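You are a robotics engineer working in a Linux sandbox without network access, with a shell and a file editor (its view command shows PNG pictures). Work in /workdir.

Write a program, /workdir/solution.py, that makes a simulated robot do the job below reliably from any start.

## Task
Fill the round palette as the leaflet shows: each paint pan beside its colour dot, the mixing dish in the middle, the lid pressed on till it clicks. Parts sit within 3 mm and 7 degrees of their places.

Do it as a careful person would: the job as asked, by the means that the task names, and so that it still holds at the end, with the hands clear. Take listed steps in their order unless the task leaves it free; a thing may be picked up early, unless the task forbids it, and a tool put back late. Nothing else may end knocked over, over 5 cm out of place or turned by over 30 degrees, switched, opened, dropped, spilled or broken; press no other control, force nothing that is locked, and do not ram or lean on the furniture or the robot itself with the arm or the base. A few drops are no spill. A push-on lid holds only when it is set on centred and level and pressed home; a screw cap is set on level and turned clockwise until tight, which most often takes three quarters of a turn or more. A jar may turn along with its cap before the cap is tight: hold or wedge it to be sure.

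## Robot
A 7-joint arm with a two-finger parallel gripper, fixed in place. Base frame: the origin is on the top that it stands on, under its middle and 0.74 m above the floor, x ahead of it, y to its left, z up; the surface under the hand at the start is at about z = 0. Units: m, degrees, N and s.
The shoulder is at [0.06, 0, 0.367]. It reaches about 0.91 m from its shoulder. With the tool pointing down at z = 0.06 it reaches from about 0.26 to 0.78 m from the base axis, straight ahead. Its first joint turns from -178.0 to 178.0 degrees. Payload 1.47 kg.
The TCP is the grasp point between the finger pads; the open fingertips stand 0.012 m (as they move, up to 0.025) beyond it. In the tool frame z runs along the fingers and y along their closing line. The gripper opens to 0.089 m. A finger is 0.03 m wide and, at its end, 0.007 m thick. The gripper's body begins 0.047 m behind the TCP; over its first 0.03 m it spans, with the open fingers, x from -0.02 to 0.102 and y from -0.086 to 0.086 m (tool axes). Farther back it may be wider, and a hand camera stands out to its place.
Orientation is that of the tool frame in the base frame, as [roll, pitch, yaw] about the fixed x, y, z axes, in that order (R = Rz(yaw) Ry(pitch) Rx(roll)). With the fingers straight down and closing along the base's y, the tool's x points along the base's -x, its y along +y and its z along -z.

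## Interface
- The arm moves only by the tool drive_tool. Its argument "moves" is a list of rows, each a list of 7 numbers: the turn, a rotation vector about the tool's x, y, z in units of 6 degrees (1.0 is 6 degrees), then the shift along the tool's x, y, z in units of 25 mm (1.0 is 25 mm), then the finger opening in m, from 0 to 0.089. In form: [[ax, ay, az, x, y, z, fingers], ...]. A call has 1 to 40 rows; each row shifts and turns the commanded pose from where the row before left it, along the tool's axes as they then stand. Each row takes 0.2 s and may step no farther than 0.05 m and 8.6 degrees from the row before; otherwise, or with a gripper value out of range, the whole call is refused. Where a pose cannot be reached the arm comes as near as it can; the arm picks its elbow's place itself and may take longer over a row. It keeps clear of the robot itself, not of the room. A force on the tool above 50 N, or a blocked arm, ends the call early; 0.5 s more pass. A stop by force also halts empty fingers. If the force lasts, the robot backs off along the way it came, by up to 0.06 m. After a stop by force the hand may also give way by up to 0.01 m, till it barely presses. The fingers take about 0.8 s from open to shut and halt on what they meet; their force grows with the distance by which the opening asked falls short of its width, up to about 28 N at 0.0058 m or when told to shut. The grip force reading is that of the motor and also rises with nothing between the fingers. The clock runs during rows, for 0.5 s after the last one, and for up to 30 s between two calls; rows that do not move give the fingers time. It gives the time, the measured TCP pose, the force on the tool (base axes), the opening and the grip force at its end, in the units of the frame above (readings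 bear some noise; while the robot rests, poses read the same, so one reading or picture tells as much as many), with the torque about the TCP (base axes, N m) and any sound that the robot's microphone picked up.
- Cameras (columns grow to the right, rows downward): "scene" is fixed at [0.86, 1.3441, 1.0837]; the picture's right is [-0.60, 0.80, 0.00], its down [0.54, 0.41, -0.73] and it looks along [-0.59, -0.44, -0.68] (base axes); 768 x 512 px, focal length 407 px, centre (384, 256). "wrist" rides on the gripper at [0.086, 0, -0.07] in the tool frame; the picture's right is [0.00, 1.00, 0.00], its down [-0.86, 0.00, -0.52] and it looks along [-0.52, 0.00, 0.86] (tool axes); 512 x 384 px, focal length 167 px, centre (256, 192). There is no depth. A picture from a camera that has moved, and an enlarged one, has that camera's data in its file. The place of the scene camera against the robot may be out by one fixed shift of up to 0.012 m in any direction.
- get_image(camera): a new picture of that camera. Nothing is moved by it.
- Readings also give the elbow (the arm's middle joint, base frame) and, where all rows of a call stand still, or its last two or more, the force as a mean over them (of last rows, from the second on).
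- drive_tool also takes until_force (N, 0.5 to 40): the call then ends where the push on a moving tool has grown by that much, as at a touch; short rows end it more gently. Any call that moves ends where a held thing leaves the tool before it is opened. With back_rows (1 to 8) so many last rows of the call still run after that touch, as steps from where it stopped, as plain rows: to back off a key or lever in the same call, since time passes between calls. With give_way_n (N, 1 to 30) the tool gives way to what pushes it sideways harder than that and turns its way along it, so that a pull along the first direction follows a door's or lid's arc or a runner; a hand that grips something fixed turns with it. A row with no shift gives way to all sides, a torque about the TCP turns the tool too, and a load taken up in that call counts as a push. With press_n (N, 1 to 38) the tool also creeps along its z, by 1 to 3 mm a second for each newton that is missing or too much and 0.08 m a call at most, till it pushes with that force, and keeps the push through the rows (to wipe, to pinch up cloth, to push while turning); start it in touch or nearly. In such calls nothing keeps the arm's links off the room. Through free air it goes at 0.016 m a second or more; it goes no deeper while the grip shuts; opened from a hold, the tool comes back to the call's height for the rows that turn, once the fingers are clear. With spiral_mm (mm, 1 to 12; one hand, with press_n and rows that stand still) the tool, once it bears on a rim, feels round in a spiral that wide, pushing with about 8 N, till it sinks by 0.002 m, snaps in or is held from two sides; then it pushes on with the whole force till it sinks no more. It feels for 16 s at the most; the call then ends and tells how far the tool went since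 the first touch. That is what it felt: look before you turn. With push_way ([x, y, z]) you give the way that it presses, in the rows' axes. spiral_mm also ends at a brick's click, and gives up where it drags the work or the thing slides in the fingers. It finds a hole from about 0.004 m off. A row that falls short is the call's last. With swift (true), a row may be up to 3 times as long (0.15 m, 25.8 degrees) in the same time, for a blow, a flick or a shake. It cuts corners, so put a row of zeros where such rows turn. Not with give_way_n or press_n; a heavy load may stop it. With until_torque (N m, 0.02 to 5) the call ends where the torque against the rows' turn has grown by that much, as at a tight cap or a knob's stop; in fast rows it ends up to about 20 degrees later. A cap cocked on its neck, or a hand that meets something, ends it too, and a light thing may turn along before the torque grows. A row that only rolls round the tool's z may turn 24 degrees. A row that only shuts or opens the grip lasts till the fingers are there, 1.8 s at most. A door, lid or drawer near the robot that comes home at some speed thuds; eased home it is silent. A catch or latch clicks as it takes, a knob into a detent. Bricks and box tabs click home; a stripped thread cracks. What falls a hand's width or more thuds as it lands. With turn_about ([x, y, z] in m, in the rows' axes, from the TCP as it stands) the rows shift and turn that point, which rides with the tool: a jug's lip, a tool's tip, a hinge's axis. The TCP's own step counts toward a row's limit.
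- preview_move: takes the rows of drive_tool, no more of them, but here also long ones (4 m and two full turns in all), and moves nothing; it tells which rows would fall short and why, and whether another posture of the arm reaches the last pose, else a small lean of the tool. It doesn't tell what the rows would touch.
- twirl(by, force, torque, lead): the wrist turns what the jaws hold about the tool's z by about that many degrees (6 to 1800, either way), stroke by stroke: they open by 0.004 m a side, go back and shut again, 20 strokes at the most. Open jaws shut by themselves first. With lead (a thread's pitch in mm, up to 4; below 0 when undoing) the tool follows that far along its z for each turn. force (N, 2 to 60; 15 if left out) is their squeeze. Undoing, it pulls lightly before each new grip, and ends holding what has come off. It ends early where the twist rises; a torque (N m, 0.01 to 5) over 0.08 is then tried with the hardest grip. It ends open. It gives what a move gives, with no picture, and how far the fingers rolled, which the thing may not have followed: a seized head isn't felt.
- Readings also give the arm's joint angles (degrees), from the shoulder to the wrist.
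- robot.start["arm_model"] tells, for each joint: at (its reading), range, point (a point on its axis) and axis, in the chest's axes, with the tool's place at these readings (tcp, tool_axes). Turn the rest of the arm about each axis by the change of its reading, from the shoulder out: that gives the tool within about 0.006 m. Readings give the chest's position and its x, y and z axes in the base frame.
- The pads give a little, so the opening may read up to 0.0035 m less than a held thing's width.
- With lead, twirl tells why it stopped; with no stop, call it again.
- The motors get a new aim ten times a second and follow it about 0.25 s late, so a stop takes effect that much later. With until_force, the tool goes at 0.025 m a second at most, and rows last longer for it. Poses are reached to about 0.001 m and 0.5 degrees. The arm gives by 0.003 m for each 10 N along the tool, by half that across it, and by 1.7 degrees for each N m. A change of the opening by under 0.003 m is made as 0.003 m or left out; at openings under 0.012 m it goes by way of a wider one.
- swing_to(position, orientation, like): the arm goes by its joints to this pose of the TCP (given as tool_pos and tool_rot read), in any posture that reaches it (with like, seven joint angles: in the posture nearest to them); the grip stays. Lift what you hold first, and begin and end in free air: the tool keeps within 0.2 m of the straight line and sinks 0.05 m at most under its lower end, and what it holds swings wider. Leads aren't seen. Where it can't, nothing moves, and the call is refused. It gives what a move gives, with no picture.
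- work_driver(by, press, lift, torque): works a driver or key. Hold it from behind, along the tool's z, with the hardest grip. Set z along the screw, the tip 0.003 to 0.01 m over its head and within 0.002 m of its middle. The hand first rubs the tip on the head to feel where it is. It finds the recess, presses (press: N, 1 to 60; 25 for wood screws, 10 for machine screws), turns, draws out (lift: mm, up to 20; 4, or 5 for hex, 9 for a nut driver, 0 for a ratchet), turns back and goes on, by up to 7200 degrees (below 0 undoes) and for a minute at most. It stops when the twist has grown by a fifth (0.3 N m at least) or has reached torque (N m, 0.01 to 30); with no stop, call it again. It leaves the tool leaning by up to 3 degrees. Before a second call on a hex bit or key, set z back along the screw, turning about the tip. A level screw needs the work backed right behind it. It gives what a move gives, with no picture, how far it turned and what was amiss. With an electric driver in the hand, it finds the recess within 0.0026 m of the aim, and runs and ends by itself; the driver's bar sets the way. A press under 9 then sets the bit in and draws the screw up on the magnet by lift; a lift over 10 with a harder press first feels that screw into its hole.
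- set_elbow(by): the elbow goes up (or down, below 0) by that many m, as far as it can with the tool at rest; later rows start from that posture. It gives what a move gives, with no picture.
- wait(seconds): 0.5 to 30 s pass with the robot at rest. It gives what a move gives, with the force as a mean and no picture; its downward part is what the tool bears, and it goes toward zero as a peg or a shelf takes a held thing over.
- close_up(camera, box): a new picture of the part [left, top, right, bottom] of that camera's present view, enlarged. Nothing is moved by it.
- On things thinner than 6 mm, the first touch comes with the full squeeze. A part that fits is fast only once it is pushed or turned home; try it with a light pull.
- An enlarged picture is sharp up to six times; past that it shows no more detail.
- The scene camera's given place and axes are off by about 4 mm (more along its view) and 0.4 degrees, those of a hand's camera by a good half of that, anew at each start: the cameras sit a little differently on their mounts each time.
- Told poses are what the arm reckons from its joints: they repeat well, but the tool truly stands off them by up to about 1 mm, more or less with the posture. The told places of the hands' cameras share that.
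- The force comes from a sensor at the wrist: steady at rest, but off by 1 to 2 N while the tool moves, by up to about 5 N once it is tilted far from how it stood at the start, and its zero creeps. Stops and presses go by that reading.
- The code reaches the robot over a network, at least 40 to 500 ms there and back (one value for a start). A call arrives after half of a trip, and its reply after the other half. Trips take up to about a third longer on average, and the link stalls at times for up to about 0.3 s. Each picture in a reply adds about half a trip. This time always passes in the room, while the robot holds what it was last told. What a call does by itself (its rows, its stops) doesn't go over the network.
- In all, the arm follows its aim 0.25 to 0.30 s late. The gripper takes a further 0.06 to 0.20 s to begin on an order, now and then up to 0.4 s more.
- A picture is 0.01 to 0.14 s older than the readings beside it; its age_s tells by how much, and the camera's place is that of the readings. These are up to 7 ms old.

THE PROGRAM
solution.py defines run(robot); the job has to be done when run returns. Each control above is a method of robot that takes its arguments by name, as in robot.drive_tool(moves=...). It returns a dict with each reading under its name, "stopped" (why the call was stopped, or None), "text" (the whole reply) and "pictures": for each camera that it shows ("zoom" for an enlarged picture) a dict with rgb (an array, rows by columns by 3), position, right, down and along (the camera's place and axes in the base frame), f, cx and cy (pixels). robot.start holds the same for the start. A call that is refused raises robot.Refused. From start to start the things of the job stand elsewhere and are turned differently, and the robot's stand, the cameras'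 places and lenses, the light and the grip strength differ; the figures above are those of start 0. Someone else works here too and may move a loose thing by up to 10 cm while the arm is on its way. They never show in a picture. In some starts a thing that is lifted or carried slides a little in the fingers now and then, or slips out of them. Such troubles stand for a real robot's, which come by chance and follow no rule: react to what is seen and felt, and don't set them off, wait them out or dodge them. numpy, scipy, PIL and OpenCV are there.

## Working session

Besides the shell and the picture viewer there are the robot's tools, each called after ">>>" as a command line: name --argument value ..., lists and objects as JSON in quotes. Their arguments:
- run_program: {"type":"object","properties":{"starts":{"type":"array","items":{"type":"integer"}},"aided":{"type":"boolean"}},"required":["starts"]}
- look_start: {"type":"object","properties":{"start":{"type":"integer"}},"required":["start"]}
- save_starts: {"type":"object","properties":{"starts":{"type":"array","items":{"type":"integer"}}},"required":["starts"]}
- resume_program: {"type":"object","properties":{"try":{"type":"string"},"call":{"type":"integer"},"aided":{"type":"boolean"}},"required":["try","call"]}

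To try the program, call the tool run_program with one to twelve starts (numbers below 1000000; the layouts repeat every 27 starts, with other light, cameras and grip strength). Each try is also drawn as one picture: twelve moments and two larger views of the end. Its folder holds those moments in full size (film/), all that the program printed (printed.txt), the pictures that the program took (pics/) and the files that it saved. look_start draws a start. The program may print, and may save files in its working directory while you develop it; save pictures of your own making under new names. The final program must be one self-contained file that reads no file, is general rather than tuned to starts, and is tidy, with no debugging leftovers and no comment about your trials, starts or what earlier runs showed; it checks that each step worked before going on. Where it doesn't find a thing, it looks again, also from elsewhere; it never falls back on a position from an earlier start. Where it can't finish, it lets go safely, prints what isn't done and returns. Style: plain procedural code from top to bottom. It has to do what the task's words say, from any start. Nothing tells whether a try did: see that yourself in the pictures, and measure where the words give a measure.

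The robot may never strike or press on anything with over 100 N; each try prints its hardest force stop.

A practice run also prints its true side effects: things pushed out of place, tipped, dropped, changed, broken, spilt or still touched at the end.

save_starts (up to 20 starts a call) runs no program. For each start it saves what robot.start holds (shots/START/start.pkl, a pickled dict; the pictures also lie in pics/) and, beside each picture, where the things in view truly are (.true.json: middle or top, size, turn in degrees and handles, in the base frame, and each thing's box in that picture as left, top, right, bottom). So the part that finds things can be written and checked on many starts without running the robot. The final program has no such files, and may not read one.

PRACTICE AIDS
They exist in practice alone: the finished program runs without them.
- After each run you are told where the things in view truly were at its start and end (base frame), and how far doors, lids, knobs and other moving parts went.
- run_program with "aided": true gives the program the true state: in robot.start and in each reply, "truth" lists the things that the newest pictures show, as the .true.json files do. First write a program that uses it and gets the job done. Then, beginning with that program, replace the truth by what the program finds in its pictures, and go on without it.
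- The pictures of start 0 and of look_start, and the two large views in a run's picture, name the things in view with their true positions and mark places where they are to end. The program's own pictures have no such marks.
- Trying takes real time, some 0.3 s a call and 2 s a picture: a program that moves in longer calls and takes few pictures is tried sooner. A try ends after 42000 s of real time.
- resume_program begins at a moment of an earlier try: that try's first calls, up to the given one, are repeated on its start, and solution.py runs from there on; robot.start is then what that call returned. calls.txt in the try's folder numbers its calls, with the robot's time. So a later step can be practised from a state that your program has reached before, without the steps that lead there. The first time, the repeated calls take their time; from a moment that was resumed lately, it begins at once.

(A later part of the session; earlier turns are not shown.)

View /workdir/m1.png

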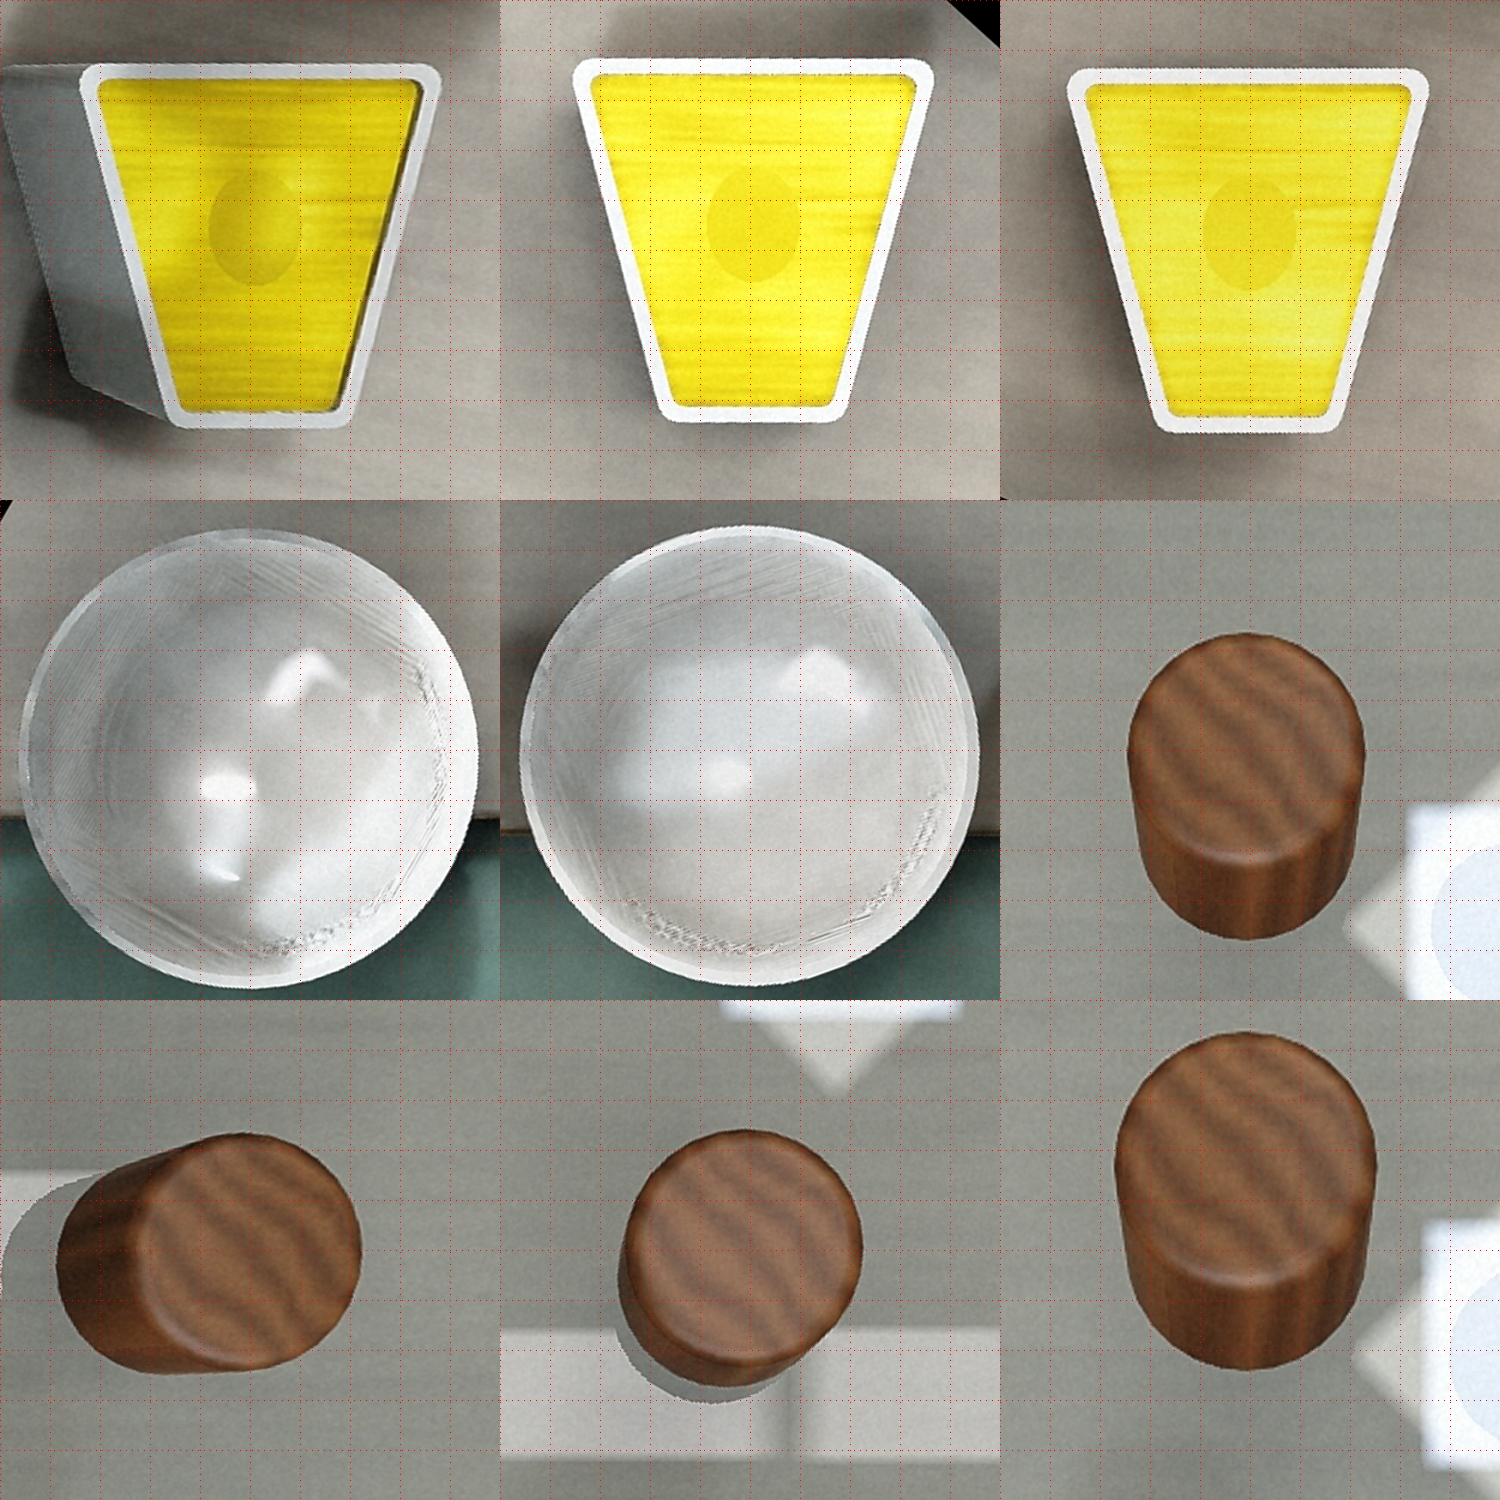

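View /workdir/m2.png

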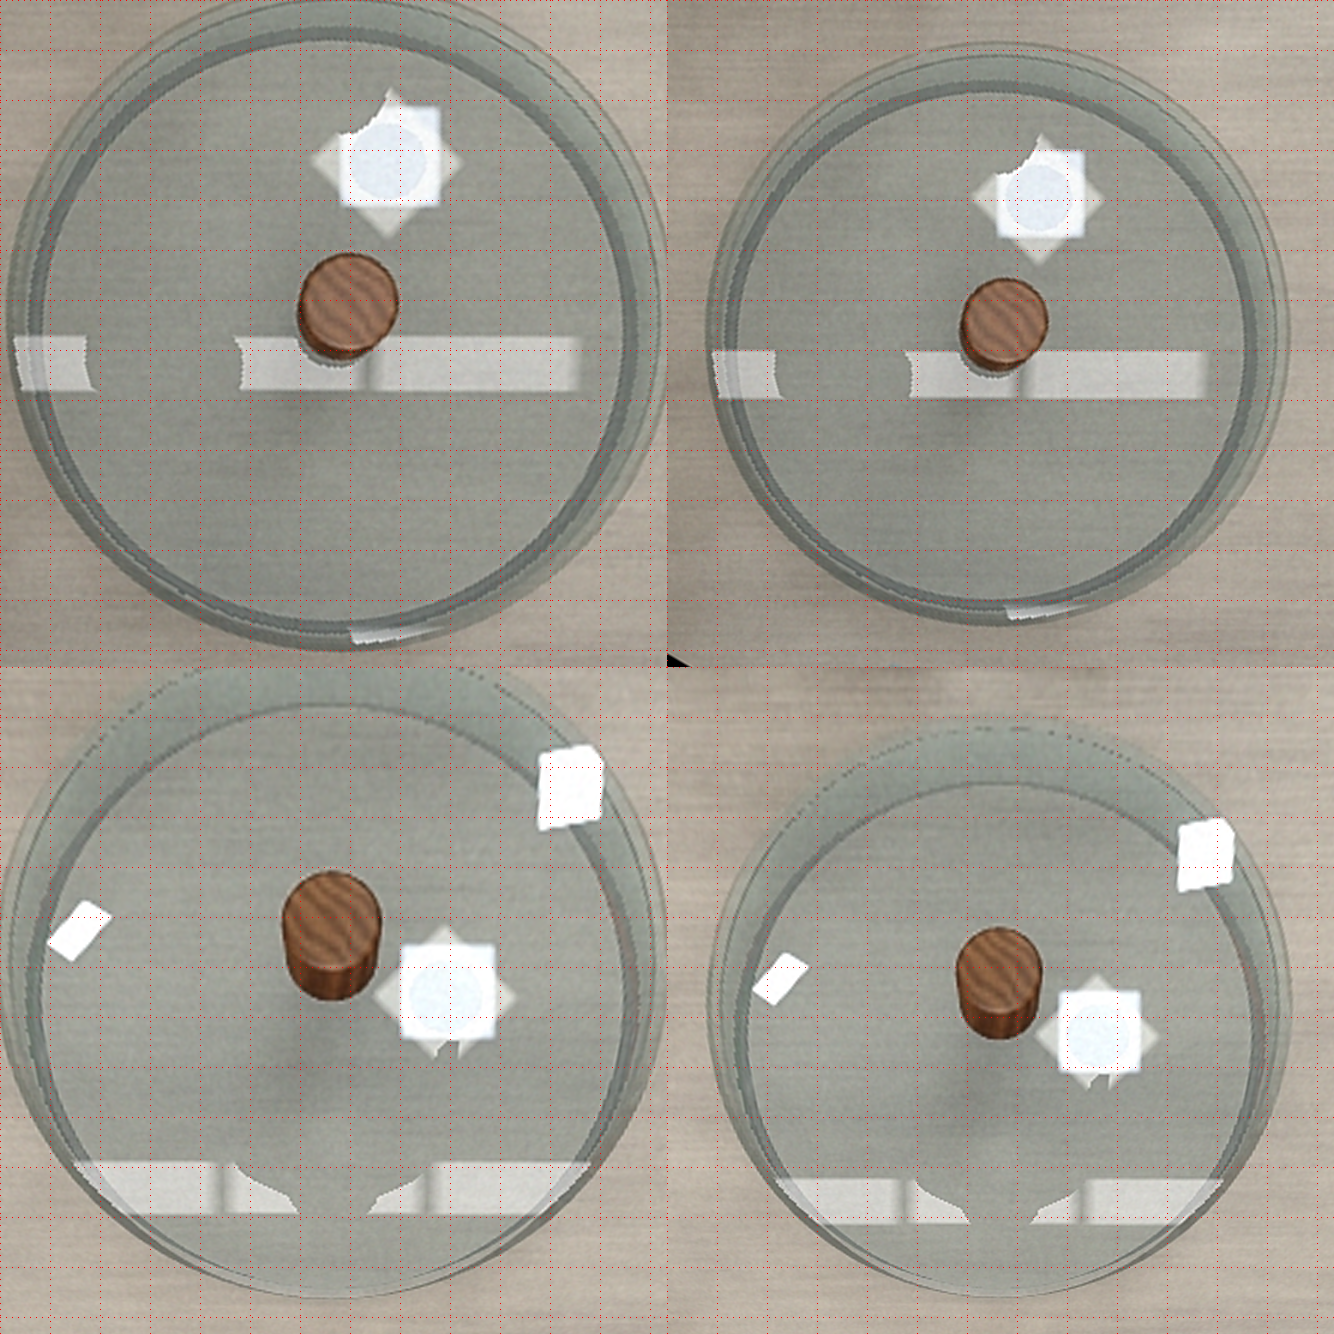

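```bash
cd /workdir && ls -la && cat lib.py && cat mont.py tri.py m_pal.py lst.py lst2.py && ls runs
```

```text
total 4812
drwxr-xr-x  6 agent agent    4096 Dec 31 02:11 .
drwxr-xr-x 22 root  root     4096 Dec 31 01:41 ..
-rw-r--r--  1 agent agent     929 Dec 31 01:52 base.py
-rw-r--r--  1 agent agent     905 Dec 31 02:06 ex.py
-rw-r--r--  1 agent agent     588 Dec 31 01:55 kin0.py
-rw-r--r--  1 agent agent    5525 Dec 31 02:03 lib.py
-rw-r--r--  1 agent agent     658 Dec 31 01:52 lst.py
-rw-r--r--  1 agent agent     943 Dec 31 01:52 lst2.py
-rw-r--r--  1 agent agent 2756808 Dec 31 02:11 m1.png
-rw-r--r--  1 agent agent 2078281 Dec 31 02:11 m2.png
-rw-r--r--  1 agent agent     710 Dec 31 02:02 m_hand.py
-rw-r--r--  1 agent agent    2279 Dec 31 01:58 m_pal.py
-rw-r--r--  1 agent agent     994 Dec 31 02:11 m_pan.py
-rw-r--r--  1 agent agent     447 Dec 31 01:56 mont.py
drwxr-xr-x  2 agent agent    4096 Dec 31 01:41 pics
drwxr-xr-x 10 agent agent    4096 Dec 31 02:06 runs
drwxr-xr-x 29 agent agent    4096 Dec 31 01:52 shots
-rw-r--r--  1 agent agent    6491 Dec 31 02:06 solution.py
drwxr-xr-x  3 agent agent    4096 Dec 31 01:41 start0
-rw-r--r--  1 agent agent     487 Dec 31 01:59 tri.py
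-rw-r--r--  1 agent agent     236 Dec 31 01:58 x11.pkl
import numpy as np, cv2, pickle, time
from scipy.spatial.transform import Rotation as Rot
np.set_printoptions(precision=4,suppress=True,linewidth=170)
ARM={}
def rotv(v): return Rot.from_rotvec(v).as_matrix()
def learn_arm(start):
    m=start['arm_model']
    ARM['at']=np.radians(m['at']);ARM['lo'],ARM['hi']=np.radians(m['range']).T
    c=np.array(start['chest position'])
    ARM['P']=np.array(m['point'])+c;A=np.array(m['axis']);ARM['A']=A/np.linalg.norm(A,axis=1)[:,None]
    ARM['T']=np.array(m['tcp'])+c;ARM['R']=Rot.from_matrix(np.array(m['tool_axes']).T).as_matrix()
def fk(Q):
    n=len(Q);R=np.tile(np.eye(3),(n,1,1));t=np.zeros((n,3));P=np.zeros((n,7,3));A=np.zeros((n,7,3))
    for j in range(7):
        P[:,j]=R@ARM['P'][j]+t;A[:,j]=R@ARM['A'][j]
        R=R@rotv((Q[:,j]-ARM['at'][j])[:,None]*ARM['A'][j]);t=P[:,j]-R@ARM['P'][j]
    return R@ARM['T']+t,R@ARM['R'],P,A
def ik(p,R,Q,it=40,margin=np.radians(12)):
    Q=Q.copy();lo,hi=ARM['lo']+margin,ARM['hi']-margin
    for k in range(it):
        t,Rt,P,A=fk(Q)
        e=np.c_[p-t,0.3*Rot.from_matrix(R@Rt.transpose(0,2,1)).as_rotvec()]
        J=np.concatenate([np.cross(A,t[:,None]-P),0.3*A],2).transpose(0,2,1)
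        Ji=J.transpose(0,2,1)@np.linalg.inv(J@J.transpose(0,2,1)+2e-4*np.eye(6))
        g=np.zeros_like(Q);g[:,2]=-0.2*Q[:,2];g+=3*(np.clip(Q,lo,hi)-Q)
        if k>it-6: g*=0
        d=(Ji@(e-(J@g[...,None])[...,0])[...,None])[...,0]+g
        d*=np.minimum(1,0.4/(np.abs(d).max(1)+1e-9))[:,None]
        Q=np.clip(Q+d,ARM['lo']+.02,ARM['hi']-.02)
    return Q,np.linalg.norm(e,axis=1)
def seed(p,R):
    az=np.arctan2(p[:,1],p[:,0]-0.06)
    j7=(az-np.arctan2(R[:,1,0],R[:,0,0])+np.pi)%(2*np.pi)-np.pi
    Q=np.tile(np.radians([0,20,0,120,0,40,0.]),(len(p),1));Q[:,0]=az;Q[:,6]=j7
    return Q
def pose(r): return np.array(r['tool_pos']), Rot.from_euler('xyz', r['tool_rot'], degrees=True).as_matrix()
def down(yaw,pitch=0):
    "tool x points along yaw (deg); pitch>0 raises the camera side"
    c,s=np.cos(np.radians(yaw)),np.sin(np.radians(yaw))
    return np.array([[c,s,0],[s,-c,0],[0,0,-1.]])@rotv([0,np.radians(pitch),0])
def rows_to(p,R,p1,R1,op,step=0.04,ang=8.0):
    rv=Rot.from_matrix(R.T@R1).as_rotvec()
    n=int(max(1,np.ceil(np.linalg.norm(p1-p)/step),np.ceil(np.degrees(np.linalg.norm(rv))/ang)))
    rows=[];Rk=R
    for k in range(n):
        d=Rk.T@(p1-p)/n
        rows.append([*(np.degrees(rv)/n/6),*(d/0.025),op])
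        Rk=Rk@Rot.from_rotvec(rv/n).as_matrix()
    return [[float(x) for x in r] for r in rows]
def proj(pic,P):
    d=np.asarray(P)-pic['position']
    z=d@pic['along']
    return np.stack([pic['cx']+pic['f']*(d@pic['right'])/z,pic['cy']+pic['f']*(d@pic['down'])/z],-1)
def ray(pic,uv):
    uv=np.asarray(uv,float)
    return np.asarray(pic['along'])+(uv[...,:1]-pic['cx'])/pic['f']*np.asarray(pic['right'])+(uv[...,1:]-pic['cy'])/pic['f']*np.asarray(pic['down'])
def onz(pic,uv,z):
    d=ray(pic,uv);return pic['position']+d*((z-pic['position'][2])/d[...,2:])
class H:
    def __init__(s,robot):
        s.robot=robot;s.r=robot.start;learn_arm(robot.start);s.log=[];s.cmd=pose(s.r);s.op=0.089
        s.T={t['name']:t for t in robot.start.get('truth',[])}
        s.cam=(np.array([0.086,0,-0.07]),)
    def upd(s,r,tag=''):
        s.r=r
        for t in r.get('truth',[]): s.T[t['name']]=t
        print(tag,r['time'],r['tool_pos'],'F',r['wrist_force'],'op',r['opening'],r['grasp_force'],'q',[round(x) for x in r['joint angles']],r['stopped'] and r['stopped'][:70],{k:v for k,v in r.items() if not k.startswith('stopped') and k not in('stopped','text','time','tool_pos','tool_rot','wrist_force','moment','opening','grasp_force','joint angles','elbow',"joints allow a turn about the tool's z of",'chest position','chest axes','truth','pictures')})
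        return r
    def go(s,p1,R1=None,op=None,step=0.04,**kw):
        p,R=s.cmd
        if op is not None: s.op=op
        s.cmd=(np.array(p1,float),R if R1 is None else R1)
        r=s.robot.drive_tool(moves=rows_to(p,R,*s.cmd,s.op,step),**kw)
        pm,Rm=pose(r)
        print('err',((pm-s.cmd[0])*1000).round(1),np.degrees(Rot.from_matrix(Rm@s.cmd[1].T).as_rotvec()).round(1),end=' ')
        if r['stopped']:
            d=s.cmd[0]-p;d/=np.linalg.norm(d)+1e-9;s.cmd=(p+d*((pm-p)@d),s.cmd[1])
        return s.upd(r,'go')
    def swing(s,p,R):
        p=np.array(p,float);s.cmd=(p,R)
        Q,e=ik(p[None],R[None],seed(p[None],R[None]))
        print('plan',np.degrees(Q[0]).round(1),e)
        return s.upd(s.robot.swing_to(position=p.tolist(),orientation=Rot.from_matrix(R).as_euler('xyz',degrees=True).tolist(),like=np.degrees(Q[0]).tolist()),'swing')
    def shot(s,tag,P=None,half=None,cam='wrist'):
        if P is None: r=s.robot.get_image(camera=cam);pic=r['pictures'][cam]
        else:
            if cam=='wrist':
                p,R=pose(s.r)
                pic=dict(position=p+R@[0.086,0,-0.07],right=R[:,1],down=R@[-.857,0,-.515],along=R@[-.515,0,.857],f=166.6,cx=256,cy=192);a=4/3
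            else: pic=s.robot.start['pictures']['scene'];a=1.5
            u,v=proj(pic,P)
            u=np.clip(u,half*a,2*pic['cx']-half*a);v=np.clip(v,half,2*pic['cy']-half)
            r=s.robot.close_up(camera=cam,box=[float(u-half*a),float(v-half),float(u+half*a),float(v+half)]);pic=r['pictures']['zoom']
        for t in r.get('truth',[]): s.T[t['name']]=t
        s.log.append(dict(tag=tag,pic=pic,r={k:v for k,v in s.r.items() if k!='pictures'},T=dict(s.T)))
        return pic
    def save(s): pickle.dump(s.log,open('log.pkl','wb'))
import cv2,numpy as np,sys
def mont(ims,cols):
    h=max(i.shape[0] for i in ims);w=max(i.shape[1] for i in ims)
    rows=(len(ims)+cols-1)//cols
    M=np.zeros((rows*h,cols*w,3),np.uint8)
    for k,i in enumerate(ims): M[k//cols*h:k//cols*h+i.shape[0],k%cols*w:k%cols*w+i.shape[1]]=i
    return M
import pickle
def load(run): return pickle.load(open(f'runs/{run}/log.pkl','rb'))
def bgr(e): return np.ascontiguousarray(e['pic']['rgb'][...,::-1])
from lib import *
from mont import *
def fixcam(pic,x):
    B=np.array([pic['right'],pic['down'],pic['along']]).T
    B2=B@rotv(x[3:6]);q=dict(pic);q['position']=pic['position']+B@x[:3];q['right'],q['down'],q['along']=B2.T
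    return q
def tri(obs):
    A=np.zeros((3,3));b=np.zeros(3)
    for pic,uv in obs:
        d=ray(pic,uv);d/=np.linalg.norm(d);M=np.eye(3)-np.outer(d,d);A+=M;b+=M@pic['position']
    p=np.linalg.solve(A,b);return p,[np.round(proj(pic,p)-uv,1) for pic,uv in obs]
from lib import *
from mont import *
from scipy.optimize import least_squares
L=[e for e in load('005_start11') if e['pic']['rgb'].shape[0]==384]
def fixcam(pic,x):
    B=np.array([pic['right'],pic['down'],pic['along']]).T
    B2=B@rotv(x[3:6]);q=dict(pic);q['position']=pic['position']+B@x[:3];q['right'],q['down'],q['along']=B2.T
    return q
def dot(x,k): 
    a=x[3]+np.radians(30*k);return np.array([x[0]+x[4]*np.cos(a),x[1]+x[4]*np.sin(a),x[2]])
x=np.r_[0.33,-0.298,0.018,0,0.096,np.zeros(6)]
for rep in range(3):
  obs=[]
  for i,e in enumerate(L):
    pic=fixcam(e['pic'],x[5:]);im=pic['rgb'].astype(np.float32)
    for k in range(12):
        d=dot(x,k);g=np.arange(-60,61)*0.00016
        P=np.stack(np.broadcast_arrays(d[0]+g[None],d[1]+g[:,None],d[2]),-1)
        uv=(proj(pic,P)-.5).astype(np.float32)
        if uv.min()<0 or uv[...,0].max()>511 or uv[...,1].max()>383: continue
        pa=cv2.remap(im,uv[...,0],uv[...,1],cv2.INTER_LINEAR)
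        col=np.median(pa[55:66,55:66].reshape(-1,3),0)
        dd=np.linalg.norm(pa-col,axis=2)
        if (dd>30).sum()<100: continue
        m=(dd<0.5*np.median(dd[dd>30])).astype(np.uint8)
        n,lab,st,ce=cv2.connectedComponentsWithStats(cv2.morphologyEx(m,cv2.MORPH_OPEN,np.ones((9,9))));l=lab[60,60]
        r=np.sqrt(st[l,4]/np.pi)*.16
        if abs(r-7)>.6: continue
        obs.append((i,k,proj(pic,P[lab==l].mean(0)),r,col))
  print(len(obs),np.median([o[3] for o in obs]))
  def res(x):
    return np.r_[np.concatenate([(proj(fixcam(L[i]['pic'],x[5:]),dot(x,k))-uv)/L[i]['pic']['f']*200 for i,k,uv,_,_ in obs]),x[5:8]/.002*.5,x[8:]/.004*.5,x[3]*1000]
  s=least_squares(res,x,x_scale=.001,loss='soft_l1',f_scale=.3);x=s.x;print(s.x*1000,res(s.x).std())
r=res(s.x)[:-7].reshape(-1,2)
for i in set(o[0] for o in obs): print(i,r[[o[0]==i for o in obs]].mean(0),r[[o[0]==i for o in obs]].std(0))
print(np.sqrt(np.diag(np.linalg.inv(s.jac.T@s.jac)))*1000*.3)
pickle.dump(s.x,open('x11.pkl','wb'))
out=[]
for i in (3,2):
  pic=fixcam(L[i]['pic'],x[5:])
  g=np.arange(0,1100)*0.0001
  P=np.stack(np.broadcast_arrays(x[0]+0.11-g[:,None],x[1]+0.035-g[None,:700],0.026),-1)
  uv=(proj(pic,P)-.5).astype(np.float32)
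  out.append(cv2.remap(bgr(L[i]),uv[...,0],uv[...,1],cv2.INTER_CUBIC))
cv2.imwrite('m1.png',mont(out,2))
import json,pickle,sys,numpy as np
for s in map(int,sys.argv[1:]):
    d=pickle.load(open(f'shots/{s}/start.pkl','rb'))
    T={}
    for c in('scene','wrist'):
        for t in json.load(open(f'shots/{s}/pics/000_{c}.true.json'))['things']: T[t['name']]=t
    print('==',s,d['tool_pos'],d['tool_rot'],d['joint angles'],d['pictures']['scene']['position'],d['pictures']['scene']['f'],d['pictures']['wrist']['f'])
    for n,t in T.items():
        c=t['centre']
        print('   %-22s'%n,c,'r=%.3f'%np.hypot(c[0],c[1]),t['size'],t['yaw'],t['tilt'],t['foot_top_z'],{k:v for k,v in t.items() if k not in('name','centre','size','yaw','tilt','foot_top_z','box')})
import json,pickle,sys,numpy as np
for s in map(int,sys.argv[1:]):
    d=pickle.load(open(f'shots/{s}/start.pkl','rb'))
    T={}
    for c in('scene','wrist'):
        for t in json.load(open(f'shots/{s}/pics/000_{c}.true.json'))['things']: T[t['name']]=t
    P=[t for n,t in T.items() if 'pan' in n]
    rs=[np.hypot(*t['centre'][:2]) for t in P]
    f=lambda n:(T[n]['centre'][:2],T[n]['yaw']) if n in T else None
    dmin=min(np.hypot(a['centre'][0]-b['centre'][0],a['centre'][1]-b['centre'][1]) for a in P for b in P if a is not b)
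    D=T.get('mixing dish')
    print(s,'n',len(P),'r %.2f-%.2f'%(min(rs),max(rs)),'tilt',[t['tilt'] for t in P if t['tilt']],'off',sum(t['centre'][2]<.011 for t in P),'dmin %.3f'%dmin,'dish',D and ('%.3f'%np.hypot(*D['centre'][:2]),D['centre'][2],D['tilt']),'pal',f('round palette'),'lid',f('clear palette lid'),'leaf',f('leaflet'),'j',[int(x) for x in d['joint angles']], set(tuple(t['size']) for t in P))
002_start1
004_start0
005_start11
006_start11
007_start11
008_start11
009_start11
010_start11
```

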